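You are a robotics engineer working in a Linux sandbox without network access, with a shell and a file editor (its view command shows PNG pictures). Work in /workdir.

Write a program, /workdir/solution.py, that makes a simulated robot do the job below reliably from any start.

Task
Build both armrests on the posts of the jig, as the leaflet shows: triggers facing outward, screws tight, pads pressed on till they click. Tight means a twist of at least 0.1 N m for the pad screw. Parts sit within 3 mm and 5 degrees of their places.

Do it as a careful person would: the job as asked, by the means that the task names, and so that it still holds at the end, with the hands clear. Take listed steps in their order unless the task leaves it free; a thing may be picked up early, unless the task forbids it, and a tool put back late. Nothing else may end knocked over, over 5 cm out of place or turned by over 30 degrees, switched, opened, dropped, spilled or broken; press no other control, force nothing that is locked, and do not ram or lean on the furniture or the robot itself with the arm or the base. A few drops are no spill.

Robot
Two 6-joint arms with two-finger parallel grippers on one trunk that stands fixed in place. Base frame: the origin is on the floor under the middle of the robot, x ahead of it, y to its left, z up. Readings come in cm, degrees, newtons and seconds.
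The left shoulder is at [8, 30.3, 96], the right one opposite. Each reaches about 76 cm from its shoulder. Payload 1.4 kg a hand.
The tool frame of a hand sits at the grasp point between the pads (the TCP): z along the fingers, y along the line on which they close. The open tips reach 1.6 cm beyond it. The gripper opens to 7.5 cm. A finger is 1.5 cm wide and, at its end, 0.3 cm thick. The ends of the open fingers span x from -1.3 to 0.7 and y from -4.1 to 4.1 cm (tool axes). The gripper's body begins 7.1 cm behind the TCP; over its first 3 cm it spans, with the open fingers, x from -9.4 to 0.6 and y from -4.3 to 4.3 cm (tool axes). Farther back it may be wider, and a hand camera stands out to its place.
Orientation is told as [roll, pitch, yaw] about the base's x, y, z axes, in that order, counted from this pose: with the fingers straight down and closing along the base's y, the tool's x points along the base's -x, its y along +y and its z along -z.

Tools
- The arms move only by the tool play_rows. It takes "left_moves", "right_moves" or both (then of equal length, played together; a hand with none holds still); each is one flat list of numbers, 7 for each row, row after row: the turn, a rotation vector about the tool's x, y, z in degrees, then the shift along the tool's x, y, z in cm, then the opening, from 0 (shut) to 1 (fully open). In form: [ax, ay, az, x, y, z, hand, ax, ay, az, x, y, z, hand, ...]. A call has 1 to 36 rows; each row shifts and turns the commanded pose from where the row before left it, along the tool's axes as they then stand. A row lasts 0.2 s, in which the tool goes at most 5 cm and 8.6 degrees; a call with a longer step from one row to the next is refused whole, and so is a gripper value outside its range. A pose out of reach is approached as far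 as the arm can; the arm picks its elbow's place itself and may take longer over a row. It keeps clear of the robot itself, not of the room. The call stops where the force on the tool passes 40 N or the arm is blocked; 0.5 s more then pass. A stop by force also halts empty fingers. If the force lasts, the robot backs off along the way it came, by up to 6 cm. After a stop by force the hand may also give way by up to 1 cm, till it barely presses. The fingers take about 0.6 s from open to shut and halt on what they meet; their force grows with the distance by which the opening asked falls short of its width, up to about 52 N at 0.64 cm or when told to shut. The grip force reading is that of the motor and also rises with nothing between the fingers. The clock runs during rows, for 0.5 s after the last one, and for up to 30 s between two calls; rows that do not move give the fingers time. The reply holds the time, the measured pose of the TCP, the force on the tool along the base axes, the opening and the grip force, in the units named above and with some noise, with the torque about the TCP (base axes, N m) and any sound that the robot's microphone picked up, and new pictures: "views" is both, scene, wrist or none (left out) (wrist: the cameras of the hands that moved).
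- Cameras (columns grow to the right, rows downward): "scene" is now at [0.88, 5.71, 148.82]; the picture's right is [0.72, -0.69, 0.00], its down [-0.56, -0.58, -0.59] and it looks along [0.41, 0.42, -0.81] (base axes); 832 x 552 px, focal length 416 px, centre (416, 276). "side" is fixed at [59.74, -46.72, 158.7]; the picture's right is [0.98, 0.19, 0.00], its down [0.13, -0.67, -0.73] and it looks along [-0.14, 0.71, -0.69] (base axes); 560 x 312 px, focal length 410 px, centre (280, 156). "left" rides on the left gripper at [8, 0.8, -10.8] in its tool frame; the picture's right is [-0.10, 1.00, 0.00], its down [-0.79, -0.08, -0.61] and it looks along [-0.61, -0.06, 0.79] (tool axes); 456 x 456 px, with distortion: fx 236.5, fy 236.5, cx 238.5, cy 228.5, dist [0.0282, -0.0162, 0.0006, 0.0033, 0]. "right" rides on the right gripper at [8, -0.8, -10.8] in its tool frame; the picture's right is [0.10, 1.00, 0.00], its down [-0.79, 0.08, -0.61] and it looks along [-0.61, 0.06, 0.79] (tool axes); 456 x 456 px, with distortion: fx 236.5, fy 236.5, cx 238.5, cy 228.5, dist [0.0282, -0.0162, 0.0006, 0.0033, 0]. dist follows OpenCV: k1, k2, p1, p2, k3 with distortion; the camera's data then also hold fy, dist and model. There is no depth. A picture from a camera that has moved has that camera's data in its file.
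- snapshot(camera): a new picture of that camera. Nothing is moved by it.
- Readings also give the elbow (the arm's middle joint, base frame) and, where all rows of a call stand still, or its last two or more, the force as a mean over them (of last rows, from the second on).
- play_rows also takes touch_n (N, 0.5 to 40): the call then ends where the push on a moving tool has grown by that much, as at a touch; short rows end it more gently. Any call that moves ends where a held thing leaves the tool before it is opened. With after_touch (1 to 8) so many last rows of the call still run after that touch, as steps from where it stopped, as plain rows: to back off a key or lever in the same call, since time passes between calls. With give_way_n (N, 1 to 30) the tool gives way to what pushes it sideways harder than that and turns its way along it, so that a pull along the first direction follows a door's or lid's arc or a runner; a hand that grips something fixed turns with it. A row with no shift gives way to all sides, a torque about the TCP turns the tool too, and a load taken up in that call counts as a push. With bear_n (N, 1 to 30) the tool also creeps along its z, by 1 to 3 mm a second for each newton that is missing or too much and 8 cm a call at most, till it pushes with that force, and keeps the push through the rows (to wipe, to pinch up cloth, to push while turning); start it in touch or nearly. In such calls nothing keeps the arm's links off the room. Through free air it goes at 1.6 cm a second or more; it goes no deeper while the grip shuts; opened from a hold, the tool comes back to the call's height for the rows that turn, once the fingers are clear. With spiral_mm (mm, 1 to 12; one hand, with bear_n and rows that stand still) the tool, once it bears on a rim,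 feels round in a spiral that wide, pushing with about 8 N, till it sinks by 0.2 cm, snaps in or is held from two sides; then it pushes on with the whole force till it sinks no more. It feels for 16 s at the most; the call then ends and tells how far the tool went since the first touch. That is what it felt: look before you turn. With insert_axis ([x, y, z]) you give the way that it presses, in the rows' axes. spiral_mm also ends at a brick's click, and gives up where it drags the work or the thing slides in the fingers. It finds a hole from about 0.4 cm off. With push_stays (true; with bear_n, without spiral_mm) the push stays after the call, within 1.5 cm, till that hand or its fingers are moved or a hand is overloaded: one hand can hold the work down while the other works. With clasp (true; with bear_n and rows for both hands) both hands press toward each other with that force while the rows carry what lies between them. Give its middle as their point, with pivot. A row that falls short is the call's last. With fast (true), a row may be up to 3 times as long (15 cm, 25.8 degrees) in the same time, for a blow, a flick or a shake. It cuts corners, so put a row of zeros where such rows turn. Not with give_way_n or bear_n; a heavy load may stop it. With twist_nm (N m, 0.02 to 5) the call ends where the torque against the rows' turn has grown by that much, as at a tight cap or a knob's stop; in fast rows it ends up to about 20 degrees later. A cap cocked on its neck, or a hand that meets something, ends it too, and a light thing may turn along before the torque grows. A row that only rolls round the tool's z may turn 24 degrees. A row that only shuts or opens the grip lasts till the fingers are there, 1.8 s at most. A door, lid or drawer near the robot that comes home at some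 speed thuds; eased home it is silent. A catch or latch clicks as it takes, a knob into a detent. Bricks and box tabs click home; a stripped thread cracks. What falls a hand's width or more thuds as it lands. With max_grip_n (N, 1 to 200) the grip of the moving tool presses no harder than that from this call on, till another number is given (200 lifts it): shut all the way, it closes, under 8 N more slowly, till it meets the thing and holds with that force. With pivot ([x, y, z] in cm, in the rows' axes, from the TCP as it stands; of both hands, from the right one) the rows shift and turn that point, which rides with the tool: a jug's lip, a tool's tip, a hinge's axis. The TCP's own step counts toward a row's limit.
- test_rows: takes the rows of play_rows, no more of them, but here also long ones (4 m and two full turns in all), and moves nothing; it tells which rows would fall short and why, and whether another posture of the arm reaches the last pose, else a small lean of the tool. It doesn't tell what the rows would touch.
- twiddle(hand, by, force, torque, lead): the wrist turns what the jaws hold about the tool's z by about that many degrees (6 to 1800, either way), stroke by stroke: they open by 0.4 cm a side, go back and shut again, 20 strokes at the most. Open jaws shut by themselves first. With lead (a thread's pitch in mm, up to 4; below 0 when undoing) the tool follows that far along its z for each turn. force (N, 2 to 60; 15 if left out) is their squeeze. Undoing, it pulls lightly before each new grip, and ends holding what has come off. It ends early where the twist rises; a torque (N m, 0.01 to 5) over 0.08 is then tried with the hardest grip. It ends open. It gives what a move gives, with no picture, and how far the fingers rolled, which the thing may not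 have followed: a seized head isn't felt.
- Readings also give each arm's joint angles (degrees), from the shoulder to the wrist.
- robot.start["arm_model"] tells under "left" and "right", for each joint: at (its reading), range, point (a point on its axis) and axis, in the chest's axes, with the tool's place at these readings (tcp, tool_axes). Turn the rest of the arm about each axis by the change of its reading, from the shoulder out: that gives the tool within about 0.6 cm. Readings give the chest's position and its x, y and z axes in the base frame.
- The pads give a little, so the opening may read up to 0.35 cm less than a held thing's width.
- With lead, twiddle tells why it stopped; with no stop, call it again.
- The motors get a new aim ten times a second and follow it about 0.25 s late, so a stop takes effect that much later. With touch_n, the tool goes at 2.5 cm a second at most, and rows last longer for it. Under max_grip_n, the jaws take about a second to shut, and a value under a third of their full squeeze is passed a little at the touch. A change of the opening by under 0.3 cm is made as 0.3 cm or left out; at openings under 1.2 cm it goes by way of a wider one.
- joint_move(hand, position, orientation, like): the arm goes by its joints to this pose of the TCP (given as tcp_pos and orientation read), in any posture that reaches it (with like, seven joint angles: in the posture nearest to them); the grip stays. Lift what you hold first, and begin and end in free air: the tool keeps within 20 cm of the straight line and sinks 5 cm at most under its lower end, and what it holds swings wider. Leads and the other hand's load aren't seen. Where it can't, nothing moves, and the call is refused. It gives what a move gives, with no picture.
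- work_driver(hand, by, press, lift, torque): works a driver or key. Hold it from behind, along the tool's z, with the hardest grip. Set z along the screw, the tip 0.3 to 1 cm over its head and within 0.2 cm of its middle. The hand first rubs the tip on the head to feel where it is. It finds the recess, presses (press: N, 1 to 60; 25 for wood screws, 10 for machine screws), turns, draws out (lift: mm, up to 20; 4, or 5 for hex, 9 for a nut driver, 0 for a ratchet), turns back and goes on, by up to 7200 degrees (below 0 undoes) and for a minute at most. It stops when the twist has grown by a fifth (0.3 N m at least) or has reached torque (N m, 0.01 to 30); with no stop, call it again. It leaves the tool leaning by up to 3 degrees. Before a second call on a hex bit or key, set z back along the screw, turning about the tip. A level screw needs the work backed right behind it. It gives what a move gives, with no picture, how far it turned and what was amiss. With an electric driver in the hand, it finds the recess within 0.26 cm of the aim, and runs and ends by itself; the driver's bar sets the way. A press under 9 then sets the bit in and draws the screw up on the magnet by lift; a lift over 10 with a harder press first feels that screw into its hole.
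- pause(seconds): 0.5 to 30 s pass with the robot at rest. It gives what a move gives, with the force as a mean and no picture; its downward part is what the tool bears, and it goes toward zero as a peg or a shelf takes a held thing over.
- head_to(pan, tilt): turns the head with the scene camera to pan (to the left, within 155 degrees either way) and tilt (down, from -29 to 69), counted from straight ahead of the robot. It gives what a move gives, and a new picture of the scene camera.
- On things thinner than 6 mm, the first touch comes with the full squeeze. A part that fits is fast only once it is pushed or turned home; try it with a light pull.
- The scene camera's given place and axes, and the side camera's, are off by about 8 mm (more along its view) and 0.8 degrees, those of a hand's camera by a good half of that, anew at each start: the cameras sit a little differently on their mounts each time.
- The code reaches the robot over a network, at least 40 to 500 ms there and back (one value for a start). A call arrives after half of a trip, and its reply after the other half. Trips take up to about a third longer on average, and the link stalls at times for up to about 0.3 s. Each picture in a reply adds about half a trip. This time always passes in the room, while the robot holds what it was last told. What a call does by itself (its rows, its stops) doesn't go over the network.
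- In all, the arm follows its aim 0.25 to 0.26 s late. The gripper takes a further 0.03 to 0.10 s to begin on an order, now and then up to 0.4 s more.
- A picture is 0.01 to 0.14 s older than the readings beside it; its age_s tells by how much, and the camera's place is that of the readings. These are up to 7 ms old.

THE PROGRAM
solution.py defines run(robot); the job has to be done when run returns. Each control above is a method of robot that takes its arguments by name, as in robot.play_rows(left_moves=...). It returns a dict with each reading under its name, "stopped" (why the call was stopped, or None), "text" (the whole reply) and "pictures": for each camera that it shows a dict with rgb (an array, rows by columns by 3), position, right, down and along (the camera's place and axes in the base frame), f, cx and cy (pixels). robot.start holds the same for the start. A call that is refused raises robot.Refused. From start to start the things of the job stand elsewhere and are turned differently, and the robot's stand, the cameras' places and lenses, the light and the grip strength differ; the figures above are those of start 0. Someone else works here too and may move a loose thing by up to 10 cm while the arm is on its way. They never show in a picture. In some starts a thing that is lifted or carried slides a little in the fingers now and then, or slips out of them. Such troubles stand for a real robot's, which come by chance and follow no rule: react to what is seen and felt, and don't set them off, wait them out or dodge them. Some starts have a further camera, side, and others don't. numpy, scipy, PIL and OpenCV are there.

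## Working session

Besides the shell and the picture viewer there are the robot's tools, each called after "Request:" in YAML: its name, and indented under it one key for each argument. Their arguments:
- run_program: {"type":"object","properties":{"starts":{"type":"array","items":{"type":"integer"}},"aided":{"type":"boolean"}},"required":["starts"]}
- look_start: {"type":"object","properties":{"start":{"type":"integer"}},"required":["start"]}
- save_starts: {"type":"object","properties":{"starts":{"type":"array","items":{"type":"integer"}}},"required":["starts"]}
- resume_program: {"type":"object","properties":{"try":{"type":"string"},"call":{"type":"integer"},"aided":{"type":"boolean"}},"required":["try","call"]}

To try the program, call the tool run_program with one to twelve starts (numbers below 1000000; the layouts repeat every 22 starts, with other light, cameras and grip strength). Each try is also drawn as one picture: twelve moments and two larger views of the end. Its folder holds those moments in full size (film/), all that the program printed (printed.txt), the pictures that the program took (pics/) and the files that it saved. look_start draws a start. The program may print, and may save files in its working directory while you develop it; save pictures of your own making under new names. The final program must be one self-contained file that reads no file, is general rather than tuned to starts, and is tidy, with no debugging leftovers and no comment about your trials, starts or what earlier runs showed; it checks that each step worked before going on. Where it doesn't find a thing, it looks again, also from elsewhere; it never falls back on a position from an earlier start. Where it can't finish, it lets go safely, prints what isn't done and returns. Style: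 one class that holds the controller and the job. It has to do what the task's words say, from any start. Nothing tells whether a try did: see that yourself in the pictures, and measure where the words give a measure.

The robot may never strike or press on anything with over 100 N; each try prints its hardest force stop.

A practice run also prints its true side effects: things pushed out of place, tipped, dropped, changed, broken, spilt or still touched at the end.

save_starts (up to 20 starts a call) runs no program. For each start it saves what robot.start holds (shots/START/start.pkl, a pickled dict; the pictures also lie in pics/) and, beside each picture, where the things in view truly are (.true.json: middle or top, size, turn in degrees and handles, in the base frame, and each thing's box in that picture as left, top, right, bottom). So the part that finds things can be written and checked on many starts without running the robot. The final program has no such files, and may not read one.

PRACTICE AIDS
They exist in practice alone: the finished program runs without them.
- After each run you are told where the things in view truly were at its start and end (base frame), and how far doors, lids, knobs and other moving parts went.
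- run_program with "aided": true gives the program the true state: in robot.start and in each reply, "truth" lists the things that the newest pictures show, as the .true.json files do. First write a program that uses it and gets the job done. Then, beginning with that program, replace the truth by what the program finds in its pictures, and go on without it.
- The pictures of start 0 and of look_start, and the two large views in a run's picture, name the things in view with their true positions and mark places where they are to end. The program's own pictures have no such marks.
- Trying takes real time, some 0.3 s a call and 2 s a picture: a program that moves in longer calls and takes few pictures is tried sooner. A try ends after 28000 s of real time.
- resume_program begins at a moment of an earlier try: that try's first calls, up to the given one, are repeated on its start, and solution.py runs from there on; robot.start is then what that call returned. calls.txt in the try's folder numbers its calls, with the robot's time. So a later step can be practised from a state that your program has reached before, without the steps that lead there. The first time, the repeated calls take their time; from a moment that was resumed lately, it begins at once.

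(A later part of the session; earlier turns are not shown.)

```bash
cd /workdir; awk '$1>=722 && $1<=790' runs/090_start112/notes.txt | grep -v 'measured\|truth' | cut -c1-190 | head -70
```

```text
722 SLOW right [57 -10 102] [53 -9.69 101]
728   settle [0.21 0.04 -0.12 -0.07 -0.25 0.23] [26 9.04 107 4.20 94 3.05]
729   settle [0.05 -0.04 -0.00 -0.15 0.17 0.00] [26 9.05 108 3.17 94 2.85]
731 hover [-0.12 -0.01 1.38] [-0.00 -0.22 0.23]
731   settle [0.08 -0.09 -0.00 -0.07 0.21 -0.23] [26 9.05 108 3.17 94 2.85]
732   settle [0.09 -0.01 0.13 -0.04 0.15 0.03] [26 9.05 108 2.99 94 2.97]
733   settle [-0.02 0.07 0.05 -0.03 0.37 0.36] [26 9.01 108 2.82 95 3.05]
734   settle [-0.04 -0.04 0.01 -0.14 0.46 0.09] [26 9.01 108 2.66 94 2.96]
736 hover [-0.09 0.12 1.35] [-0.07 -0.50 0.02]
737   probe 0.88 0.73 0 [-0.33 0.20] 1.02
739 bit [0.00 0.12 0.64]
742   run 11.00 [0.31 -0.27 -0.08] 0.06 [-2.8, -2.4, 14.6]
744   run 11.00 [0.28 -0.29 -0.46] 0.01 [1.7, 0.3, 7.0]
746 !! stopped None ['heard: click']
746   run 11.00 [0.17 -0.23 -0.54] 0.39 [0.0, -0.8, 10.2]
750 run True [0.03 0.12 -0.10] [-0.08, 0.13, 0.07]
751   out [0.13 0.19 1.15]
751 TIGHT -1 -3.60
751 SLOW right [55 -7.11 100] [60 -13 103] [69 -16 97] [71 -18 95]
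752 CHECKPOINT 0752 t=2024 real=2269
754 SLOW right [57 -11 105] [66 -17 100] [69 -18 96] [71 -18 95]
759   settle [0.11 0.19 -0.46 -0.15 0.52 0.62] [13 45 68 6.22 100 6.44]
760   settle [-0.11 0.04 -0.63 -0.25 1.00 0.06] [13 45 68 5.69 99 6.13]
761   settle [0.22 0.07 -0.04 0.12 -0.09 -0.36] [13 46 67 6.56 99 5.81]
762   settle [0.04 -0.03 -0.51 -0.20 0.36 -0.22] [13 46 67 6.81 99 6.07]
765 hover [0.89 0.03 7.75] [0.29 -1.39 0.34]
765   settle [-0.54 0.05 -0.83 -0.31 1.38 -0.34] [13 46 67 5.54 99 5.89]
766   settle [-0.08 -0.04 0.04 -0.40 0.27 -0.53] [13 46 68 5.49 99 6.08]
768 hover [0.23 0.10 6.87] [0.65 -0.30 0.39]
769   probe 1.10 1.22 0 [-0.31 0.02] 1.15
769 probed [0.05 0.06 5.65] [0.00 0.00]
770   slid [0.11 -0.19 4.92] [0.6, 0.0, -2.7]
771   slid [0.10 -0.04 4.04] [-0.8, 0.4, -3.4]
772   slid [0.12 -0.04 3.04] [2.0, -0.5, -2.3]
773   slid [0.13 -0.08 2.13] [1.2, -0.5, -3.5]
774   slid [0.12 -0.05 1.40] [0.7, 0.7, -3.8]
775   slid [0.09 -0.05 0.40] [3.5, 0.6, -2.7]
776   slid [0.11 -0.08 0.21] [-0.1, 0.1, -3.0]
777   slid [0.05 -0.08 -0.06] [0.9, 0.2, -3.6]
778   slid [0.08 -0.08 -0.09] [3.1, 0.8, -2.4]
778 stowed [0.08 -0.08 -0.09]
784 stock [52 -2.54] [('pad', 50, 40, 0.76), ('pad', 51, -39, 0.62), ('spr', 72, 2, 0.35)]
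784 CHECKPOINT 0784 t=2106 real=2356
787 stock [50 40] [('pad', 50, 40, 0.83)]
787 MOVE pad [50 40] left 1.22 (1, 'pad') False [-7.37 37 112 6.05 116 44] [31 46 66 36 108 27]
788 pre-grasp [1.00] [0.08 -0.05 0.01] [0.05 0.01 0.07 0.01 0.03 -0.01]
790   settle [0.42 -0.03 -0.58 0.13 -0.28 -0.09] [-7.41 36 112 7.79 116 44]
```

```bash
cd /workdir; grep -c '!! stopped' runs/090_start1*/notes.txt | tr '\n' ' '; grep -h '!! stopped' runs/090_start1*/notes.txt | grep -v 'stopped None' | sed 's/^[0-9]* //; s/row [0-9]*/row N/; s/[0-9.]\+/#/g' | cut -c1-200 | sort | uniq -c; sed -n 1,149p src/c_motion.py
```

```text
runs/090_start103/notes.txt:6 runs/090_start104/notes.txt:0 runs/090_start105/notes.txt:7 runs/090_start106/notes.txt:6 runs/090_start107/notes.txt:146 runs/090_start108/notes.txt:23 runs/090_start109/notes.txt:6 runs/090_start110/notes.txt:6 runs/090_start111/notes.txt:6 runs/090_start112/notes.txt:8 runs/090_start113/notes.txt:6 runs/090_start114/notes.txt:7       1 !! stopped stopped in row N (right hand): the arm was blocked (hand on something outside); the commanded pose is now the measured one ['heard: snap']
     19 !! stopped stopped in row N (right hand): the arm was blocked (hand on something outside); the commanded pose is now the measured one []
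    142 !! stopped stopped in row N (right hand): the arm was blocked; the commanded pose is now the measured one []
      1 !! stopped stopped in row N (right hand): the force on the tool passed its limit at # N (the readings are from after the stop); the commanded pose is now the measured one ['heard: click']

class ArmrestBuilder:
    def __init__(self, robot):
        self.robot = robot
        self.random = np.random.default_rng(0)
        self.reply = robot.start
        self.things, self.sounds, self.posts, self.doubtful, self.vain_looks = [], [], [], [], []
        self.driver, self.unsure, self.counted, self.setbacks = None, None, False, 0
        self.last_seen, self.mislaid = np.zeros(3), set()
        self.arms = {name: Record(name=name, side=side, nominal=Record(side=side, base=shift(6, 30 * side, 96)),
                                  base=shift(6, 30 * side, 96), offset=np.zeros(6), backlash=BACKLASH,
                                  slack=np.zeros(6), load=np.zeros(6), friction=np.ones(6), read=None, held=None, grip=None,
                                  opening=min(robot.start[name + '_opening'], FULL_OPENING))
                     for name, side in SIDES.items()}
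        self.take_readings(robot.start)
        for arm in self.arms.values():
            arm.aim, arm.usual_base = arm.read.copy(), arm.base
            arm.lens = make_view(robot.start['pictures'][arm.name], None, [])
            arm.mount = arm.given_mount = inv(arm.read_pose) @ picture_pose(robot.start['pictures'][arm.name])

    # ------------------------------------------------------------ readings

    def call(self, control, **arguments):
        reply = getattr(self.robot, control)(**arguments)
        if 'left_tcp_pos' in reply:
            self.take_readings(reply)
        self.sounds += [line for line in reply['text'].split('\n') if line.startswith('heard')]
        return reply

    def take_readings(self, reply):
        self.reply = reply
        for arm in self.arms.values():
            roll, pitch, yaw = reply[arm.name + '_orientation']
            arm.read_pose = shift(*reply[arm.name + '_tcp_pos']) @ rot(Z, yaw) @ rot(Y, pitch) @ rot(X, roll) @ FINGERS_DOWN
            coarse = np.delete(reply[arm.name + '_joint angles'], 2)
            weights = np.array([6, 6, 6, 1, 1, 1])
            misses = to_step(inv(forward(arm.nominal, coarse + NUDGES)) @ arm.read_pose) * weights
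            slope = (misses[0] - misses[1:]).T / NUDGES.max()
            read = coarse + np.linalg.solve(slope.T @ slope + np.eye(6), slope.T @ misses[0])
            if arm.read is not None:
                arm.slack = np.clip(arm.slack - (read - arm.read), -arm.backlash, arm.backlash)
            arm.read = read
            arm.width = reply[arm.name + '_opening']
            if arm.held:
                arm.held.pose = self.tool(arm) @ arm.grip

    def joints(self, arm):
        return arm.read + arm.offset + arm.slack

    def tool(self, arm):
        return forward(arm, self.joints(arm))

    def other(self, arm):
        return self.arms['right' if arm.name == 'left' else 'left']

    # ------------------------------------------------------------ collisions

    def obstacles(self, ignore=(), sweep=0):
        """The boxes round all things. Drawn out downward by sweep, they also bar a way from so far above."""
        frames, halves = [], []
        for thing in self.things:
            if not any(thing is t for t in ignore):
                for box in np.reshape(getattr(thing, 'boxes', None) or BOXES[thing.kind], (-1, 3, 2)):
                    frames.append(inv(shift(z=-sweep / 2) @ thing.pose @ shift(*box.mean(1))))
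                    halves.append((box[:, 1] - box[:, 0] + sweep * abs(thing.pose[2, :3])) / 2)
        return frames, halves

    def body(self, arm, q, opening):
        """Spheres on the hand, and spheres on the links of the arm."""
        poses = link_poses(arm, q)
        links = np.concatenate([place_beads(pose, spheres) for pose, spheres in zip(poses, ARM)], -2)
        return place_beads(poses[3], hand_beads(opening)), links

    def clearance(self, arm, q, opening=None, ignore=(), table=True, load=True, partner=True, spare=0, sweep=0):
        """Gap between the arm at joint angles q (..., 6) and everything else; spare is given up of the allowance round its bulky parts."""
        opening = arm.width if opening is None else opening
        hand, links = self.body(arm, q, opening)
        if arm.held and load:
            hand = np.concatenate([hand, place_beads(forward(arm, q) @ arm.grip, box_beads(BOXES[arm.held.kind]))], -2)
        spheres = np.concatenate([hand, links], -2)
        spheres[..., 3] = np.maximum(spheres[..., 3] - spare, 0)
        gap = box_gap(spheres, *self.obstacles([arm.held, *ignore], sweep))
        bulky = spheres if table else spheres[..., 2 * len(FINGER):2 * len(FINGER) + len(PALM), :]
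        gap = np.minimum(gap, (bulky[..., 2] - bulky[..., 3]).min(-1) - TABLE)
        commanded = place_beads(forward(arm.nominal, q - arm.offset), bulk(opening))
        gap = np.minimum(gap, box_gap(commanded, *TRUNK))
        if partner:
            gap = np.minimum(gap, self.apart(arm, q, self.joints(self.other(arm))))
        return gap

    def apart(self, arm, q, other_q):
        """Gap between the arm at joint angles q (..., 6) and the other arm at other_q."""
        ours, theirs = self.outline(arm, q)[..., None, :], self.outline(self.other(arm), other_q)
        return (norm(ours[..., :3] - theirs[:, :3]) - ours[..., 3] - theirs[:, 3]).min((-1, -2))

    def outline(self, arm, q):
        """A few large spheres round a whole arm, to keep the two arms apart."""
        poses = link_poses(arm, q)
        hand = np.array([[0, 0, 0, 3], [-1.5, 0, -3.5, 4.5], [-2, 0, -7, 6], [-7, 0, -7, 6], [-4.4, 0, -13, 4.5],
                         [3, 0, -12, 2.5], [8.7, 0, -12, 3]])
        return np.concatenate([place_beads(pose, spheres) for pose, spheres in zip(poses, ARM + [hand])], -2)

    def headroom(self):
        """How high over the table the hands travel: above any loose part, wherever it may have been put."""
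        return 4.0 if self.posts and not self.open_seats('column') else 9.7

    # ------------------------------------------------------------ moving

    def play(self, arm, aims, hold=0, **options):
        """Send commanded joint angles to the arm as rows; returns the last reply."""
        rows, last = [], arm.aim
        for aim in np.clip(aims, *(LIMITS + [-2.6, 2.6]).T):
            for count in itertools.count(1):
                poses = forward(arm.nominal, np.linspace(last, aim, count + 1))
                steps = to_step(inv(poses[:-1]) @ poses[1:])
                if norm(steps[:, :3]).max() < 4.8 and norm(steps[:, 3:]).max() < 8.4:
                    break
            rows += [[*step[3:], *step[:3]] for step in steps]
            last = aim
        rows += [[0] * 6] * hold
        for first in range(0, len(rows), 36):
            moves = [float(v) for row in rows[first:first + 36] for v in (*row, arm.opening / FULL_OPENING)]
            extra = {k: v for k, v in options.items() if k != 'views' or first + 36 >= len(rows)}
            reply = self.call('play_rows', **{arm.name + '_moves': moves}, **extra)
            if reply['stopped'] or 'out of reach' in reply['text']:
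                arm.aim, arm.load = arm.read.copy(), np.zeros(6)
                reply['stopped'] = reply['stopped'] or 'out of reach'
                if 'left the tool' in reply['stopped'] and arm.held:
                    self.lose(arm)
                return reply
        arm.aim = np.array(last)
        return reply

    def lose(self, arm):
        thing, arm.held = arm.held, None
        if thing is self.driver:
            thing.pose = self.holder.pose @ DRIVER_STOWED
        elif thing.seat:
            thing.pose, self.unsure = thing.seat.host.pose @ thing.seat.offset, (arm, thing)
        else:
            self.forget(thing)
        raise Trouble('the %s is not in the fingers' % thing.kind)

    def lead(self, arm, q, push=None):
        """How far the command has to lie beyond the joints to bear what is held, and for a push: a point of the tool and its force."""
        torques = joint_torques(arm, q, *push) if push else np.zeros(6)
        if arm.held:
            part = PARTS[arm.held.kind]
            torques += joint_torques(arm, q, apply(arm.grip, part.middle), [0, 0, part.weight])
```

```bash
cd /workdir; grep -h 'passed its limit' runs/090_start112/notes.txt | cut -c1-200; grep -h '  out ' runs/090_start1*/notes.txt | awk '{printf "%s ", $NF}'; echo; awk '$1>=640' runs/090_start107/notes.txt | sed 's/the commanded pose is now the measured one//; s/stopped stopped in//' | grep -v 'measured\|truth' | cut -c1-130 | sed -n '1,75p'
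```

```text
752 !! stopped stopped in row 14 (right hand): the force on the tool passed its limit at 40 N (the readings are from after the stop); the commanded pose is now the measured one ['heard: click']
752 TROUBLE the right arm was stopped: stopped in row 14 (right hand): the force on the tool passed its limit at 40 N (the readings are from after the stop); the commanded pose is now the measured one
2.10] 2.10] 1.78] 2.04] 1.58] 2.01] 2.87] 1.70] 1.83] 1.84] 2.37] 2.00] 2.76] 1.84] 1.76] 1.57] 2.26] 1.81] 1.96] 1.71] 1.90] 1.79] 1.60] 1.92] 1.83] 1.88] 1.42] 1.78] 2.07] 2.72] 3.04] 2.50] 2.87] 1.66] 2.27] 1.15] 2.11] 1.72] 2.21] 1.92] 2.74] 1.81] 1.75] 1.99] 
640 !!  row 1 (right hand): the arm was blocked;  []
640   settle [0.21 0.15 0.55 0.78 -1.16 -0.04] [33 37 62 27 94 3.18]
641 !!  row 9 (right hand): the arm was blocked;  []
642 !!  row 1 (right hand): the arm was blocked;  []
642   settle [0.19 0.09 0.65 0.61 -1.07 -0.00] [33 37 63 26 94 3.27]
643 !!  row 9 (right hand): the arm was blocked;  []
644 !!  row 1 (right hand): the arm was blocked;  []
644   settle [0.08 0.08 0.70 0.76 -1.16 0.09] [33 37 62 27 94 3.27]
645 !!  row 9 (right hand): the arm was blocked;  []
646 !!  row 1 (right hand): the arm was blocked;  []
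648 hover [-0.13 0.17 0.77] [-0.33 1.30 0.05]
648   settle [0.15 0.11 0.61 0.94 -0.96 -0.06] [33 37 63 26 94 2.97]
649 !!  row 9 (right hand): the arm was blocked;  []
650 !!  row 2 (right hand): the arm was blocked;  []
650   settle [0.05 0.04 0.77 0.78 -1.05 0.34] [33 37 63 26 94 3.35]
651 !!  row 9 (right hand): the arm was blocked;  []
652 !!  row 2 (right hand): the arm was blocked;  []
652   settle [0.06 0.10 0.66 0.64 -0.87 0.53] [33 37 63 26 94 3.47]
653 !!  row 9 (right hand): the arm was blocked;  []
654 !!  row 2 (right hand): the arm was blocked;  []
654   settle [0.01 0.00 0.77 0.70 -0.95 0.31] [33 37 63 26 94 3.34]
655 !!  row 9 (right hand): the arm was blocked;  []
656 !!  row 1 (right hand): the arm was blocked;  []
658 hover [-0.08 -0.00 1.19] [-0.06 0.38 -0.20]
658   settle [0.03 0.10 0.19 0.25 -0.30 0.20] [33 36 63 26 94 3.25]
659 !!  row 8 (right hand): the arm was blocked;  []
660 !!  row 1 (right hand): the arm was blocked;  []
660   settle [-0.12 0.01 0.81 0.50 -0.39 -0.06] [33 37 64 25 94 2.97]
661 !!  row 9 (right hand): the arm was blocked;  []
662 !!  row 2 (right hand): the arm was blocked;  []
662   settle [-0.02 0.05 0.78 0.64 -0.74 -0.01] [33 37 63 26 94 3.07]
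663 !!  row 9 (right hand): the arm was blocked;  []
664 !!  row 2 (right hand): the arm was blocked;  []
664   settle [0.22 0.16 0.59 0.89 -1.28 -0.01] [33 38 62 28 94 3.17]
665 !!  row 9 (right hand): the arm was blocked;  []
666 !!  row 1 (right hand): the arm was blocked;  []
668 hover [-0.15 0.19 0.76] [-0.01 1.33 0.63]
668   settle [0.17 0.13 0.62 0.67 -1.15 -0.63] [33 37 63 27 94 3.14]
669 !!  row 9 (right hand): the arm was blocked;  []
670 !!  row 1 (right hand): the arm was blocked;  []
670   settle [-0.08 0.00 0.76 0.60 -0.98 -0.25] [33 38 62 26 94 3.37]
671 !!  row 9 (right hand): the arm was blocked;  []
672   settle [-0.91 -0.55 -1.19 -1.16 2.03 -0.28] [33 36 63 24 95 3.16]
673 !!  row 8 (right hand): the arm was blocked;  []
674 !!  row 2 (right hand): the arm was blocked;  []
674   settle [0.57 0.30 0.76 0.75 -1.31 -0.27] [33 36 64 26 94 3.48]
675 !!  row 9 (right hand): the arm was blocked;  []
676 !!  row 1 (right hand): the arm was blocked;  []
678 hover [-0.10 0.02 0.66] [-0.35 0.66 -0.12]
679   probe 0.19 -0.98 0 [-2.50 0.09] 0.70
681 bit [0.64 -1.12 1.50]
684   settle [-1.11 -0.64 -0.17 -1.03 1.98 0.07] [33 36 64 23 95 2.94]
685 !!  row 8 (right hand): the arm was blocked;  []
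686 !!  row 1 (right hand): the arm was blocked;  []
686   settle [-0.01 0.07 0.85 0.62 -0.56 0.05] [33 37 63 26 95 3.06]
687   settle [-1.40 -0.96 -1.43 -1.75 2.69 0.04] [33 37 61 24 95 3.06]
688 !!  row 8 (right hand): the arm was blocked;  []
689   settle [-1.09 -0.55 -0.66 -0.87 1.72 0.44] [33 37 62 25 95 3.18]
690 !!  row 8 (right hand): the arm was blocked;  []
691 !!  row 2 (right hand): the arm was blocked;  []
693 hover [-0.04 -0.03 1.14] [0.01 0.63 -0.56]
694   probe 0.67 -1.24 0 [-3.02 0.13] 0.70
696 bit [0.94 -1.45 2.31]
696   settle [-1.32 -0.85 -0.93 -1.37 2.28 0.50] [33 37 62 24 95 3.24]
697 !!  row 8 (right hand): the arm was blocked;  []
698 !!  row 1 (right hand): the arm was blocked;  []
698   settle [-0.52 -0.24 0.78 0.17 0.12 0.65] [33 37 63 25 95 3.35]
699   settle [-1.16 -0.64 -1.07 -1.34 2.37 0.67] [33 36 63 24 95 3.28]
700   settle [-0.06 -0.02 -0.27 -0.02 0.23 0.41] [33 36 63 26 95 3.28]
701 !!  row 8 (right hand): the arm was blocked;  []
704 hover [0.87 -1.23 2.21] [0.09 -2.72 -0.99]
704   settle [-1.10 -0.79 -0.83 -1.45 2.30 0.98] [33 36 63 24 95 3.26]
705 !!  row 8 (right hand): the arm was blocked;  []
706 !!  row 2 (right hand): the arm was blocked;  []
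706   settle [0.05 -0.00 0.49 0.28 -0.19 1.01] [33 37 63 26 95 3.34]
```

```bash
cd /workdir; cat > t94.py <<'E'
from sp import *
L=readlog('090_start108')
for n in range(448,501):
    c,k,d,A=L[n]
    if d.get('truth') and d.get('pictures'):
        print(n,[(t['centre'],t.get('yaw'),t.get('tilt')) for t in d['truth'] if t['name']=='pad screw' and t['centre'][1]>-5 and t['centre'][0]<54],A['right']['width'])
E
python3 t94.py; awk '$1>=449 && $1<=478' runs/090_start108/notes.txt | grep -v settle | cut -c1-200; python3 mo.py 4 400 090_108:466 090_108:469 090_108:470 090_108:471 090_108:475 090_108:476 090_108:477 090_108:482 090_108:486 090_108:492
```

```text
448 [] 7.49
449 [] 7.49
450 [] 7.49
468 [([51.4, -0.3, 87.1], -90.0, 23)] 0.97
469 [([51.4, -0.3, 87.1], -90.0, 23)] 0.97
475 [([52.2, -1.2, 87.4], -91.0, 21)] 0.97
476 [([52.2, -1.2, 87.4], -91.0, 21)] 0.97
481 [([52.1, -1.1, 87.3], -89.0, 20)] 0.97
482 [([52.1, -1.1, 87.3], -89.0, 20)] 0.97
485 [([52.1, -1.3, 87.2], -91.0, 21)] 0.97
486 [([52.1, -1.3, 87.2], -91.0, 21)] 0.97
491 [([52.2, -1.2, 87.4], -92.0, 22)] 0.97
492 [([52.2, -1.2, 87.4], -92.0, 22)] 0.97
498 [([52.1, -0.8, 86.3], -95.0, 28)] 7.49
499 [([52.1, -0.8, 86.3], -95.0, 28)] 7.49
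500 [([52.1, -0.8, 86.3], -95.0, 28)] 7.49
449 stock [28 -36] [('scr', 28, -36, 0.6)]
449 MOVE screw [28 -36] right 2.72 (1, 3.6) False [-55 38 132 33 62 49] [24 38 83 26 63 -35]
450 pre-grasp [0.83 0.83] [0.14 -0.01 -0.00] [-0.00 -0.01 -0.00 -0.00 0.00 0.01]
463 gripped [-0.11 -0.04 0.09 0.10 -0.45 -0.01] 0.94 31.40
464 SLOW right [28 -37 82] [41 -22 81] [46 -5.45 92] [46 -4.35 99] [52 -1.06 89]
469 measured [16 0.69 5.00 0.40 27 0.96 16 0.81] [-0.18 0.08 -0.09 1.77 1.20 0.54] [-0.17 0.02 -0.09 -0.14 0.05 -0.10] [-0.16 0.00 -0.10 0.01 -0.18 0.14] [0.90 0.92 0.79 0.88 0.87 0.90 0.00 0.95]
476 measured [18 0.72 3.00 0.67 23 0.83 14 0.21] [-0.19 0.06 0.01 2.72 2.03 0.41] [0.16 -0.07 -0.03 0.05 0.00 0.15] [0.06 0.04 0.02 0.07 -0.04 -0.01] [0.89 0.93 0.82 0.89 1.00 0.89 0.00 0.95]
476 hover [-0.09 -0.16 1.62] [1.37 0.46 0.63]
```

View /workdir/v/b.png

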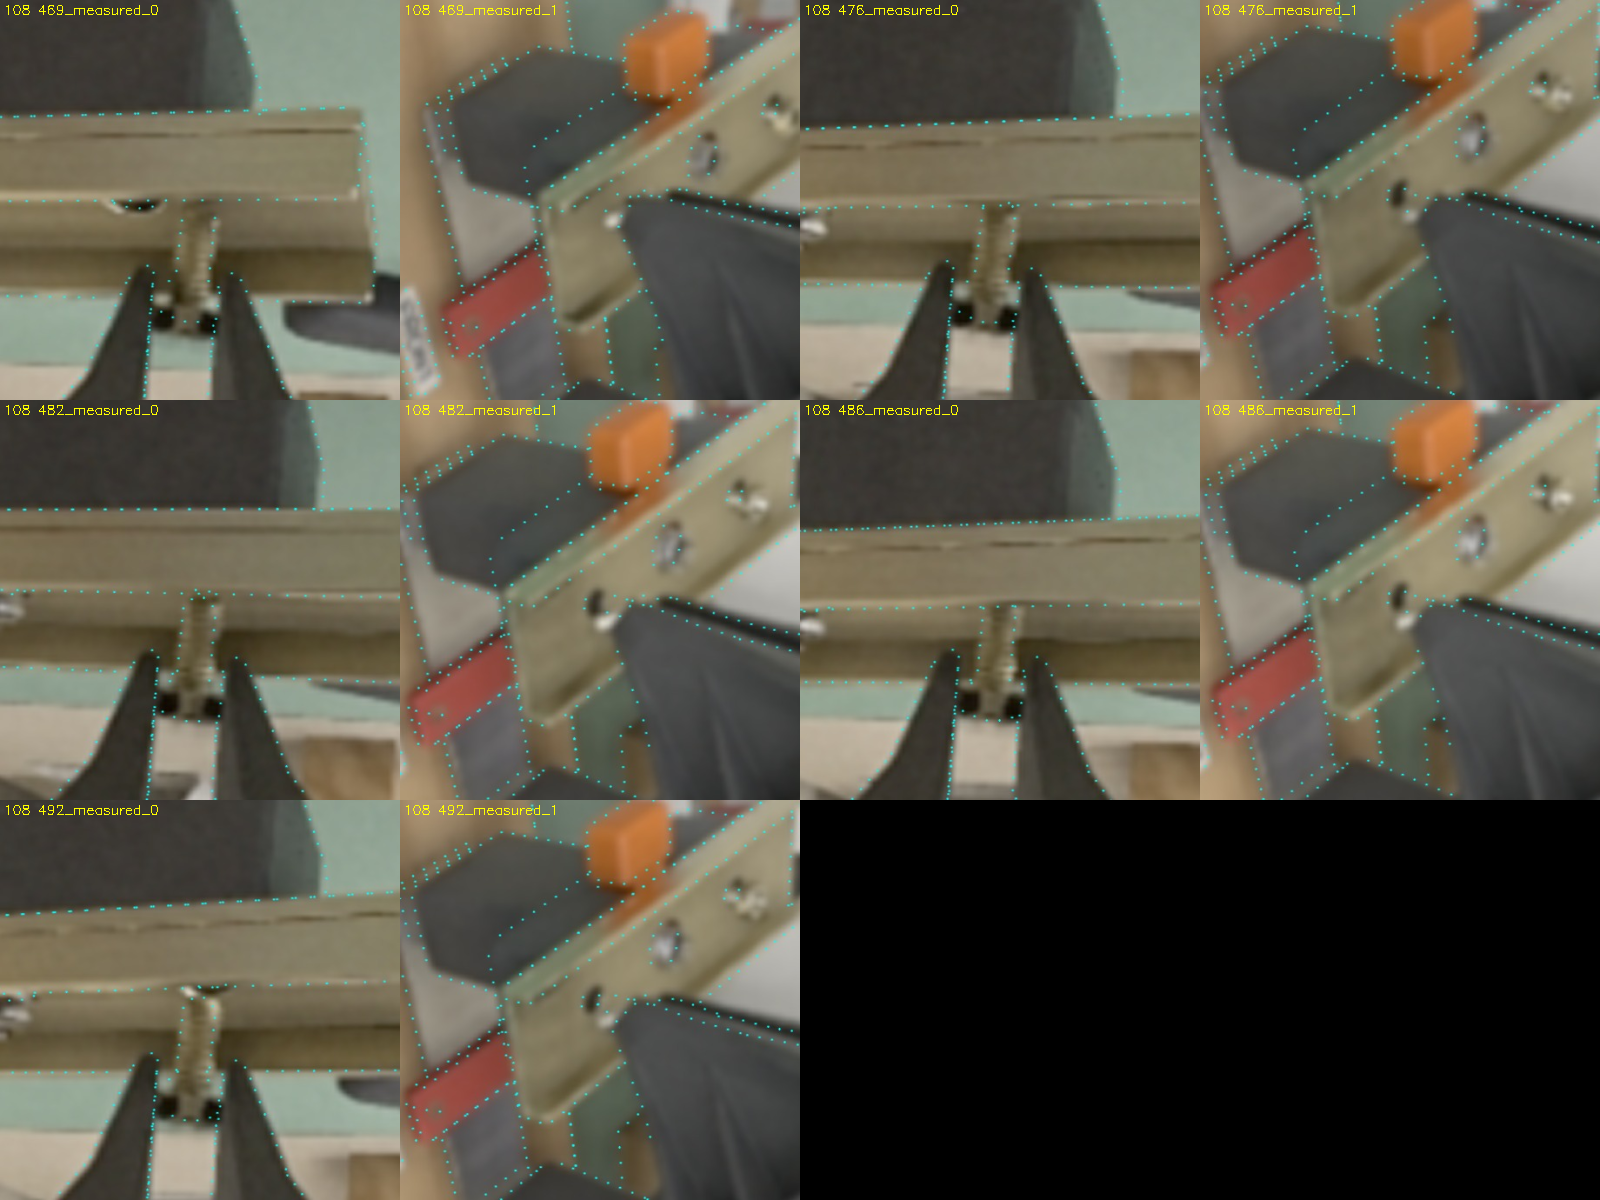

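```bash
cd /workdir; cat > t94.py <<'E'
from sp import *
for run in sorted(glob.glob('runs/090_start*')):
  run=run[5:];L=readlog(run);out=[];was=None;seen=False
  for n in range(1,len(L)):
    c,k,d,A=L[n];h=[h for h in A if A[h]['held']=='screw']
    if not h: seen=False;continue
    if d.get('truth') and d.get('pictures') and not seen:
        T=[t for t in d['truth'] if t['name']=='pad screw' and t['centre'][2]>86.65]
        if T:
            a=A[h[0]];arm=Record(side=SIDES[h[0]],base=a['base']);p=forward(arm,a['q'])@a['grip']
            out.append('%d:%d/%d'%(n,T[0]['tilt'],np.degrees(np.arccos(p[2,2]))));seen=True
  print(run,*out)
E
python3 t94.py; awk '$1>=450 && $1<=463' runs/090_start108/notes.txt | cut -c1-200
```

```text
090_start103 551:2/3 590:4/2 632:2/1 670:3/2
090_start104
090_start105 490:1/0 564:3/0 606:2/1 642:2/1
090_start106 517:1/3 553:0/0 590:0/0 635:5/2
090_start107 411:1/0 472:3/0 500:1/1 535:5/2
090_start108 327:1/0 395:2/1 422:3/0 468:23/2 527:2/0
090_start109 517:4/3 544:1/0 588:1/4 654:1/4
090_start110 435:0/0 484:5/2 542:1/2 589:4/1
090_start111 331:1/0 414:6/3 473:1/0 524:3/1
090_start112 429:2/2 479:1/0 510:2/1 563:2/4
090_start113 381:2/1 417:2/0 464:1/0 499:2/2
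090_start114 389:0/0 449:3/5 475:1/0 530:1/2
450 pre-grasp [0.83 0.83] [0.14 -0.01 -0.00] [-0.00 -0.01 -0.00 -0.00 0.00 0.01]
452   settle [0.37 -0.49 -0.60 -0.05 0.20 0.05] [-55 38 131 35 62 48]
453   settle [0.25 -0.34 -0.21 -0.66 -0.22 -0.03] [-55 39 131 34 62 48]
454   settle [0.23 -0.34 -0.21 -0.67 -0.24 0.05] [-55 39 131 34 62 48]
455   settle [0.19 -0.33 -0.21 -0.68 -0.28 0.16] [-55 39 131 34 62 48]
456   settle [0.16 -0.33 -0.20 -0.67 -0.10 0.10] [-55 39 131 34 61 48]
457   settle [0.15 -0.32 -0.19 -0.63 -0.08 0.11] [-55 39 131 34 61 48]
458   settle [0.14 -0.31 -0.19 -0.62 -0.08 0.11] [-55 39 131 34 61 48]
459   settle [0.11 -0.28 -0.18 -0.57 0.04 0.06] [-55 39 131 34 61 48]
460   settle [0.07 -0.24 -0.17 -0.53 0.03 0.14] [-55 39 131 34 61 48]
461   settle [0.03 -0.19 -0.13 -0.43 0.11 0.14] [-55 39 131 34 61 48]
463 gripped [-0.11 -0.04 0.09 0.10 -0.45 -0.01] 0.94 31.40
```

```bash
cd /workdir; cat > t95.py <<'E'
import glob,re,numpy as np,collections
C=collections.defaultdict(list)
for f in sorted(glob.glob('runs/0[79][03]_start*/notes.txt')):
    kind=None;S=None
    for l in open(f):
        w=l.split()
        if w[1]=='MOVE': kind=w[2]
        if w[1]=='pre-grasp': S=[]
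        if w[1]=='settle' and S is not None: S.append(re.search(r'\[(.*?)\]',l).group(1).split()[:3])
        if w[1]=='gripped' and S is not None:
            C[kind].append(len(S))
            if len(S)>=7: print(f[5:17],w[0],kind,len(S),*[' '.join(s)+' |' for s in S[1::3]],l.split('gripped')[1][:20],w[-2])
            S=None
for k in C: print(k,np.bincount(C[k]))
E
python3 t95.py
```

```text
070_start67/ 422 screw 10 0.06 -0.18 -0.24 | 0.01 -0.16 -0.21 | 0.02 -0.13 -0.18 |  [-0.12 -0.05 0.14 - 0.96
070_start67/ 462 screw 10 0.07 0.22 -0.17 | 0.07 0.20 -0.14 | 0.07 0.17 -0.12 |  [-0.13 -0.06 0.05 - 0.99
070_start67/ 531 screw 10 -0.03 0.06 -0.18 | -0.01 0.25 -0.15 | 0.02 0.21 -0.13 |  [-0.16 -0.03 0.02 0 0.99
070_start68/ 455 screw 10 0.10 0.14 -0.24 | 0.02 -0.01 -0.17 | 0.01 -0.09 -0.22 |  [-0.11 0.01 0.12 0. 0.97
070_start68/ 533 screw 10 0.15 0.29 -0.26 | 0.14 0.25 -0.23 | 0.19 0.18 -0.21 |  [-0.12 -0.04 0.16 0 0.97
070_start68/ 596 screw 10 -0.07 -0.05 -0.17 | -0.04 -0.07 -0.16 | -0.02 -0.05 -0.17 |  [-0.03 -0.09 0.15 0 0.97
070_start70/ 544 screw 10 0.08 -0.10 -0.19 | 0.05 -0.09 -0.16 | 0.04 -0.09 -0.15 |  [-0.10 0.01 0.12 0. 0.97
070_start70/ 581 screw 10 0.03 -0.08 -0.21 | 0.08 -0.09 -0.18 | 0.04 -0.09 -0.14 |  [-0.08 -0.01 0.10 - 0.97
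070_start71/ 46 screw 7 0.05 -0.00 -0.15 | 0.09 -0.03 0.06 |  [-0.01 -0.01 -0.08  0.97
070_start71/ 448 screw 10 0.23 0.01 -0.21 | 0.21 0.02 -0.19 | 0.17 0.03 -0.17 |  [-0.06 -0.00 0.10 - 0.97
070_start71/ 491 screw 10 0.02 -0.03 -0.28 | 0.01 -0.11 -0.18 | 0.03 -0.06 -0.15 |  [-0.07 -0.03 0.15 0 0.97
070_start72/ 143 column 9 -0.26 0.74 1.09 | 0.10 0.05 -0.16 | -0.00 -0.20 0.02 |  [-0.02 0.06 -0.08 - 0.00
070_start72/ 570 screw 10 0.19 0.07 -0.19 | 0.14 0.06 -0.16 | 0.09 0.05 -0.15 |  [-0.04 0.02 0.11 -0 0.97
070_start72/ 615 screw 10 0.11 0.17 -0.21 | 0.06 0.09 -0.18 | 0.06 0.02 -0.15 |  [-0.04 0.11 0.13 -0 0.97
070_start72/ 662 screw 10 0.12 0.10 -0.22 | 0.25 0.09 -0.21 | 0.24 0.07 -0.20 |  [-0.18 -0.00 0.11 0 0.97
070_start73/ 441 screw 10 0.07 -0.05 -0.21 | 0.08 -0.04 -0.17 | 0.11 -0.02 -0.18 |  [-0.10 0.06 0.12 -0 0.96
070_start73/ 480 screw 10 0.34 -0.33 -0.27 | 0.28 -0.28 -0.23 | 0.18 -0.19 -0.16 |  [-0.15 0.06 0.07 0. 0.99
070_start73/ 530 screw 10 -0.01 -0.00 -0.26 | -0.01 0.06 -0.22 | 0.00 0.05 -0.19 |  [-0.03 0.11 0.19 -0 0.96
070_start73/ 552 screw 10 0.19 0.19 -0.19 | 0.16 0.10 -0.16 | -0.01 -0.05 -0.13 |  [-0.01 -0.13 0.12 0 0.96
070_start73/ 580 screw 10 0.22 0.20 -0.27 | 0.20 0.11 -0.22 | 0.08 0.04 -0.17 |  [-0.08 -0.02 0.13 0 0.99
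070_start73/ 619 screw 10 0.12 0.21 -0.16 | 0.13 0.19 -0.14 | 0.10 0.14 -0.12 |  [-0.10 0.01 0.06 -0 0.96
070_start74/ 402 plate 7 -0.07 0.01 -0.39 | -0.11 -0.04 -0.05 |  [-0.10 -0.02 0.01 - 3.93
070_start74/ 561 screw 10 0.20 -0.11 -0.17 | 0.17 -0.00 -0.15 | 0.14 -0.04 -0.12 |  [-0.10 -0.02 0.08 - 0.97
070_start75/ 528 screw 10 -0.07 0.02 -0.21 | 0.00 -0.02 -0.16 | 0.02 -0.01 -0.15 |  [-0.09 -0.08 0.11 - 0.94
070_start75/ 577 screw 10 0.19 0.20 -0.17 | 0.02 0.05 -0.15 | 0.03 0.03 -0.14 |  [-0.02 -0.00 0.14 0 0.98
070_start75/ 613 screw 10 -0.01 -0.12 -0.18 | 0.01 -0.06 -0.16 | 0.01 -0.07 -0.14 |  [-0.07 -0.01 0.10 0 0.94
070_start76/ 100 screw 7 0.06 0.07 -0.62 | -0.04 -0.01 0.34 |  [-0.07 -0.01 -0.05  0.34
070_start76/ 158 column 10 -0.16 0.05 -0.78 | -0.16 0.05 -0.42 | 0.28 0.05 0.38 |  [-0.15 0.08 -0.03 0 3.75
070_start76/ 502 screw 10 0.10 0.34 -0.26 | 0.10 0.24 -0.23 | 0.12 0.19 -0.20 |  [-0.13 -0.06 0.11 0 0.97
070_start76/ 560 screw 10 0.21 -0.15 -0.09 | 0.17 -0.14 -0.07 | 0.16 -0.13 -0.06 |  [-0.16 0.02 -0.02 0 0.96
070_start76/ 603 screw 10 0.15 0.32 -0.22 | 0.14 0.24 -0.21 | 0.10 0.16 -0.16 |  [-0.11 -0.04 0.08 - 0.96
073_start77/ 440 screw 10 0.24 0.46 -0.19 | 0.11 0.30 -0.11 | 0.10 0.24 -0.09 |  [-0.19 -0.12 -0.02  0.99
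073_start77/ 536 screw 10 0.11 -0.18 -0.16 | 0.04 -0.10 -0.16 | 0.06 -0.08 -0.14 |  [-0.07 0.03 0.12 0. 0.95
073_start77/ 579 screw 10 0.48 0.06 -0.19 | 0.46 0.06 -0.18 | 0.36 0.03 -0.12 |  [-0.19 0.00 0.00 0. 0.99
073_start77/ 602 screw 10 0.25 -0.26 -0.18 | 0.18 -0.21 -0.15 | 0.12 -0.21 -0.13 |  [-0.13 0.01 0.04 0. 0.99
073_start78/ 499 screw 10 0.28 -0.34 -0.18 | 0.14 -0.25 -0.16 | 0.13 -0.16 -0.14 |  [-0.08 -0.01 0.11 0 0.97
073_start78/ 547 screw 10 0.21 0.22 -0.15 | 0.14 0.16 -0.15 | 0.11 0.14 -0.14 |  [-0.09 0.01 0.09 -0 0.97
073_start79/ 455 screw 10 0.01 0.14 -0.15 | 0.08 0.18 -0.15 | 0.09 0.15 -0.14 |  [-0.07 -0.01 0.09 0 0.95
073_start79/ 496 screw 10 0.04 -0.14 -0.22 | -0.01 -0.13 -0.18 | 0.00 -0.09 -0.16 |  [-0.06 -0.04 0.17 - 0.95
073_start79/ 534 screw 10 0.34 0.02 -0.17 | 0.27 0.04 -0.14 | 0.24 0.04 -0.13 |  [-0.10 -0.03 0.02 - 0.99
073_start80/ 376 screw 8 -0.04 -0.13 -0.09 | -0.01 -0.12 -0.01 | -0.01 -0.07 0.01 |  [-0.03 0.06 -0.03 - 0.96
073_start80/ 412 screw 10 0.10 0.07 -0.19 | 0.11 0.08 -0.16 | 0.11 0.08 -0.15 |  [-0.10 -0.00 0.10 0 0.96
073_start81/ 495 screw 10 0.10 0.14 -0.21 | 0.01 -0.01 -0.13 | 0.04 0.08 -0.13 |  [-0.02 -0.06 0.16 0 0.96
073_start81/ 531 screw 10 0.12 0.12 -0.24 | 0.14 0.09 -0.19 | 0.14 0.07 -0.20 |  [-0.06 -0.01 0.20 0 0.96
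073_start81/ 576 screw 10 0.00 0.08 -0.21 | 0.00 0.11 -0.15 | 0.03 0.09 -0.15 |  [-0.10 0.02 0.10 -0 0.96
073_start82/ 487 screw 10 0.14 -0.29 -0.13 | 0.09 -0.26 -0.10 | 0.08 -0.25 -0.08 |  [-0.14 0.09 -0.04 - 1.00
073_start83/ 53 spring 7 -0.12 -0.06 -0.33 | -0.02 -0.03 -0.17 |  [0.02 0.06 0.07 0.3 1.07
073_start83/ 555 screw 10 -0.02 0.17 -0.13 | 0.04 0.14 -0.11 | 0.03 0.08 -0.09 |  [-0.06 -0.02 0.07 - 0.99
073_start84/ 501 screw 8 -0.01 -0.03 -0.14 | 0.08 -0.05 -0.13 | -0.03 0.01 -0.11 |  [0.11 0.02 0.04 -0. 1.76
073_start84/ 524 screw 10 0.18 -0.13 -0.09 | 0.19 -0.17 -0.09 | 0.17 -0.16 -0.08 |  [-0.11 0.01 -0.01 - 0.97
073_start84/ 561 screw 10 0.17 0.17 -0.19 | 0.10 0.13 -0.19 | 0.08 0.12 -0.18 |  [-0.10 0.01 0.14 -0 0.97
073_start84/ 629 screw 10 0.22 -0.04 -0.20 | 0.19 0.01 -0.18 | 0.18 0.02 -0.16 |  [-0.11 0.02 0.08 -0 0.97
073_start85/ 546 screw 7 0.16 -0.18 -0.13 | 0.12 -0.12 -0.11 |  [-0.06 0.03 0.07 0. 0.96
073_start85/ 645 screw 10 -0.03 0.20 -0.10 | 0.05 0.17 -0.09 | 0.04 0.12 -0.10 |  [-0.08 0.01 0.06 -0 0.96
073_start87/ 507 screw 10 0.13 -0.18 -0.19 | 0.10 -0.14 -0.16 | 0.09 -0.14 -0.15 |  [-0.06 -0.07 0.12 0 0.96
073_start87/ 540 screw 10 0.13 0.24 -0.11 | 0.06 0.28 -0.10 | 0.04 0.22 -0.09 |  [-0.15 -0.02 -0.06  0.96
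073_start87/ 579 screw 10 0.04 0.08 -0.34 | 0.05 0.06 -0.22 | 0.07 0.01 -0.26 |  [-0.07 -0.08 0.24 0 0.96
073_start87/ 649 screw 10 0.23 -0.29 -0.22 | 0.20 -0.25 -0.21 | 0.14 -0.21 -0.19 |  [-0.12 0.04 0.13 0. 0.96
073_start92/ 548 screw 10 0.07 -0.15 -0.21 | 0.05 -0.16 -0.17 | 0.08 -0.13 -0.19 |  [-0.11 0.03 0.14 0. 0.97
073_start92/ 588 screw 10 0.13 -0.25 -0.16 | 0.11 -0.23 -0.15 | 0.09 -0.20 -0.13 |  [-0.11 -0.01 0.05 0 0.97
073_start94/ 338 screw 10 0.05 0.01 -0.23 | 0.04 0.05 -0.19 | 0.03 0.04 -0.19 |  [-0.09 0.05 0.13 -0 0.96
073_start94/ 428 screw 10 0.46 0.36 -0.22 | 0.19 0.21 -0.20 | 0.14 0.17 -0.18 |  [-0.09 0.08 0.11 -0 0.96
073_start94/ 507 screw 10 0.08 0.06 -0.20 | 0.16 0.10 -0.20 | 0.17 0.07 -0.18 |  [-0.10 -0.00 0.15 0 0.96
073_start94/ 737 pad 7 -0.09 -0.03 -0.01 | 0.10 -0.01 0.05 |  [0.03 -0.02 0.01 -0 5.28
090_start103 547 screw 10 -0.02 -0.25 -0.14 | 0.02 -0.21 -0.11 | -0.00 -0.11 -0.08 |  [-0.07 0.02 0.05 0. 0.98
090_start103 586 screw 9 0.10 0.20 -0.15 | 0.10 0.16 -0.14 | 0.08 0.12 -0.11 |  [-0.07 -0.01 0.07 - 0.97
090_start103 627 screw 10 -0.13 0.14 -0.16 | -0.02 -0.02 -0.15 | -0.12 -0.09 -0.16 |  [-0.05 -0.03 0.15 0 0.96
090_start103 666 screw 10 0.24 0.13 -0.23 | 0.22 0.14 -0.20 | 0.21 0.10 -0.18 |  [-0.12 -0.02 0.10 0 0.96
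090_start105 601 screw 10 -0.02 0.08 -0.18 | 0.03 0.08 -0.14 | 0.04 0.07 -0.12 |  [-0.07 -0.01 0.11 - 0.95
090_start105 638 screw 9 0.09 -0.17 -0.09 | 0.02 -0.12 -0.05 | 0.03 -0.11 -0.06 |  [-0.04 0.01 0.02 -0 0.95
090_start106 450 screw 10 0.02 -0.03 -0.16 | -0.11 0.01 -0.15 | 0.15 -0.01 -0.14 |  [-0.03 -0.01 0.16 - 0.96
090_start106 489 screw 10 0.46 0.26 -0.16 | 0.39 0.24 -0.15 | 0.30 0.23 -0.14 |  [-0.13 0.00 0.02 -0 0.98
090_start106 511 screw 10 0.34 0.17 -0.16 | 0.18 0.16 -0.13 | 0.14 0.17 -0.13 |  [-0.08 0.04 0.06 -0 0.97
090_start106 630 screw 10 0.06 -0.22 -0.22 | 0.02 -0.13 -0.16 | 0.01 -0.02 -0.12 |  [-0.05 -0.07 0.11 0 0.97
090_start107 531 screw 10 0.08 0.28 -0.11 | 0.04 0.24 -0.12 | 0.02 0.17 -0.08 |  [-0.11 -0.03 0.00 - 1.00
090_start108 390 screw 10 0.29 0.03 -0.12 | 0.25 0.03 -0.11 | 0.22 0.01 -0.10 |  [-0.12 -0.02 0.05 - 0.97
090_start108 463 screw 10 0.25 -0.34 -0.21 | 0.16 -0.33 -0.20 | 0.11 -0.28 -0.18 |  [-0.11 -0.04 0.09 0 0.94
090_start109 179 column 8 -0.14 -0.08 -0.19 | 0.11 0.09 -0.04 | 0.07 0.01 -0.08 |  [0.03 0.02 0.09 0.0 3.74
090_start109 280 trigger 7 -0.08 -0.15 0.01 | -0.03 0.00 0.23 |  [-0.00 -0.01 -0.09  4.83
090_start109 512 screw 10 0.21 -0.30 -0.15 | 0.17 -0.29 -0.12 | 0.10 -0.18 -0.08 |  [-0.09 0.02 0.00 0. 1.01
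090_start109 583 screw 10 0.22 -0.39 -0.23 | 0.20 -0.34 -0.23 | 0.14 -0.25 -0.16 |  [-0.19 0.04 0.10 0. 0.96
090_start109 650 screw 10 0.10 -0.26 -0.28 | 0.07 -0.24 -0.26 | 0.10 -0.12 -0.21 |  [-0.11 0.02 0.13 0. 0.96
090_start110 479 screw 10 0.18 -0.20 -0.20 | 0.16 -0.19 -0.18 | 0.17 -0.15 -0.16 |  [-0.11 -0.03 0.08 - 0.96
090_start110 536 screw 10 0.30 0.26 -0.15 | 0.15 0.20 -0.11 | 0.12 0.20 -0.10 |  [-0.11 -0.02 0.00 - 0.96
090_start110 583 screw 9 0.05 -0.11 -0.14 | 0.03 -0.09 -0.13 | 0.04 -0.08 -0.12 |  [-0.06 -0.05 0.10 0 0.96
090_start111 410 screw 10 0.11 -0.31 -0.20 | 0.06 -0.27 -0.20 | 0.05 -0.20 -0.16 |  [-0.10 0.05 0.08 0. 0.97
090_start111 520 screw 10 -0.04 0.41 -0.15 | -0.02 0.25 -0.13 | -0.12 -0.00 -0.10 |  [-0.06 0.15 0.19 -0 0.97
090_start112 173 trigger 7 0.02 -0.07 0.26 | -0.05 -0.11 0.12 |  [0.11 0.02 0.07 0.2 4.81
090_start112 284 spring 7 -0.14 0.03 0.19 | -0.03 -0.03 -0.20 |  [-0.05 0.06 -0.05 0 1.05
090_start112 424 screw 10 0.01 -0.05 -0.28 | 0.04 -0.04 -0.18 | -0.01 -0.04 -0.14 |  [-0.03 -0.03 0.14 0 0.95
090_start112 475 screw 7 -0.01 0.01 -0.15 | -0.02 0.01 -0.12 |  [-0.04 -0.08 0.12 - 0.95
090_start112 559 screw 10 0.21 0.33 -0.21 | 0.21 0.28 -0.18 | 0.21 0.24 -0.14 |  [-0.19 -0.04 0.02 0 0.95
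090_start113 375 screw 10 0.03 -0.07 -0.16 | 0.04 -0.04 -0.14 | 0.13 0.02 -0.15 |  [-0.02 -0.02 0.11 0 0.96
090_start113 494 screw 10 0.08 -0.13 -0.16 | 0.10 -0.12 -0.15 | 0.08 -0.09 -0.13 |  [-0.05 0.03 0.09 0. 0.96
090_start114 368 screw 7 0.05 -0.05 -0.27 | -0.09 -0.03 0.08 |  [-0.01 -0.07 0.07 - 0.96
090_start114 445 screw 10 0.12 -0.43 -0.19 | 0.08 -0.41 -0.16 | 0.05 -0.32 -0.12 |  [-0.18 0.06 -0.08 - 0.98
090_start114 526 screw 8 0.09 -0.10 -0.08 | 0.06 -0.10 -0.03 | 0.05 -0.07 -0.02 |  [-0.07 0.02 -0.03 0 0.94
screw [ 0  0 60 46 23 10  9  5  3  3 77]
column [ 0  0 57 27 16  4  3  0  1  1  1]
trigger [ 0  0 43 25  9  4  3  2]
spring [ 0  0 31 19 11  5  2  2]
plate [ 0  0 25 32 12  4  5  1]
pad [ 0  0 37  9  9  5  2  1]
```

```bash
cd /workdir; cp -r src src_v13; cat > e_c.py <<'E'
from ed import *
sub('f_job.py',"""                self.relax(arm)
            self.note('down'""","""                self.check_swing(arm, seat)
            self.note('down'""")
sub('f_job.py',"""    def check_seat(self):""","""    def check_swing(self, arm, seat):
        \"\"\"A screw that has swung round in the fingers draws the hand aside. It is taken out along its length, or it would lever the plate.\"\"\"
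        self.relax(arm)
        aside = seat.host.pose[:3, :2] @ self.miss(arm, seat)[:2]
        if norm(aside) > 0.4:
            self.line(arm, shift(*0.4 * unit(aside) + [0, 0, 0.9]) @ self.tool(arm), learn=0)
            raise Trouble('the screw has swung round in the fingers')

    def check_seat(self):""")
sub('f_job.py',"""        arm.grip, arm.held.pose = inv(world(hand)) @ pose, pose
""","""        arm.grip, arm.held.pose = inv(world(hand)) @ pose, pose
        if arm.held.kind == 'screw':
            self.follow_plate(views, arm.held.seat.post.parts['plate'])

    def follow_plate(self, views, plate):
        \"\"\"Seek a mounted plate anew if its outline is not seen where it was: a screw may have pushed it round.\"\"\"
        def sight(spread):
            part = loosened('plate', plate.pose, spread * np.array([0.2, 0.1, 0.02, 0.1, 0.1, 2.5]) + 0.001)
            sightings, others = [(view, part) for view in views], [part] + [thing for thing in self.things if thing is not plate]
            search(sightings, others, [part.parent], 2, 24)
            return overall(fit(sightings, others, (3, 2, 2))), world(part)

        for view in views:
            accept(view.hand)
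            view.hand.sigma = None
        before = sight(0)[0]
        if before < 0.72:
            share, pose = max(map(sight, (0.5, 1, 1.5)), key=first)
            self.note('FOLLOW', before, share, to_step(inv(plate.usual) @ pose))
            if share > max(before + 0.15, 0.7):
                plate.pose = plate.usual = pose
""")
sub('f_job.py',"""            aim = aside + 0.6 * self.upper_hole(seat) - 0.11 * (inv(seat.host.pose) @ self.tool(arm))[:2, 2] if screw else aside
""","""            aim = aside + self.between_holes(seat) - 0.11 * (inv(seat.host.pose) @ self.tool(arm))[:2, 2] if screw else aside
""")
sub('f_job.py',"""    def enter(self""","""    def between_holes(self, seat):
        \"\"\"The spot beside a screw's seat at which its tip best passes the plate's hole and meets the column's.\"\"\"
        upper = self.upper_hole(seat)
        return upper * max(0.6, 1 - 0.13 / (norm(upper) + 0.01))

    def enter(self""")
sub('f_job.py',"self.line(arm, shift(z=2.5) @ shift(*centre)","self.line(arm, shift(z=3.5) @ shift(*centre)")
sub('e_plan.py',"""        picks += self.random.uniform(0, min(0.6 * self.setbacks, 2), len(picks))
""","""        whim = min(0.6 * self.setbacks, 2)
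        picks += self.random.uniform(0, whim, len(picks)) + self.random.uniform(0, whim ** 2, len(arms)).repeat(len(grasps))
""")
E
python3 e_c.py; cat > t96.py <<'E'
from t93 import *
import re
for run in sorted(glob.glob('runs/090_start1[01]*')):
  run=run[5:];L=readlog(run);out=[]
  N=[int(l.split()[0]) for l in open('runs/%s/notes.txt'%run) if l.split()[1]=='measured']
  N=[n for n in N if any(L[n][3][h]['held']=='screw' for h in L[n][3])]
  for n in (N[::5] if run.endswith('108') else N[::4]):
    D,arm,P=pair(run,n,L)
    if len(P)<2: continue
    A=L[n][3][arm.name];scr=body('screw',np.eye(4));scr.loose=True
    post=min(D.posts,key=lambda p:norm(p.parts['plate'].pose[:3,3]-D.tool(arm)[:3,3]))
    scr.seat=Record(post=post);arm.held=scr;arm.grip=arm.first_grip=A['grip']
    for p in D.posts:
        for t in p.parts.values(): t.pose=t.usual
    D.note=lambda *a,**k:out.append('%d:%s'%(n,' '.join(map(fmt,a[1:])))) if a[0]=='FOLLOW' else None
    D.measure(arm);out.append('.')
  print(run,*out)
E
time python3 t96.py
```

```text
090_start103 . . 637:0.70 0.70 [-0.02 0.09 -0.02 0.16 -0.59 0.08] . .
090_start104
090_start105 . . . . .
090_start106 . . 591:0.59 0.93 [0.24 -0.19 0.01 -0.03 -1.21 -5.04] . . .
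090_start107 . . .
090_start108 . . . 528:0.51 0.88 [0.41 0.02 -0.06 -0.41 -0.79 -5.01] . 548:0.51 0.86 [0.34 0.01 -0.06 -0.05 -0.52 -5.29] . 567:0.54 0.82 [0.43 -0.00 -0.02 -0.35 -0.40 -4.84] . 584:0.53 0.86 [0.51 0.09 0.02 -0.21 -0.52 -5.55] . 604:0.54 0.89 [0.50 0.09 0.02 -0.20 -0.47 -5.80] . 625:0.51 0.93 [0.50 0.07 0.02 -0.21 -0.54 -5.78] . 642:0.56 0.89 [0.51 0.11 0.02 -0.07 -0.41 -5.80] . 662:0.47 0.85 [0.50 0.11 0.03 -0.20 -0.21 -5.84] . 680:0.53 0.92 [0.51 0.08 0.02 -0.16 -0.26 -5.63] . . .
090_start109 . . . . . .
090_start110 . . . .
090_start111 . . . . .
090_start112 . . .
090_start113 . . . .
090_start114 . . . .
real	1m0.198s
user	1m39.728s
sys	0m1.753s
```

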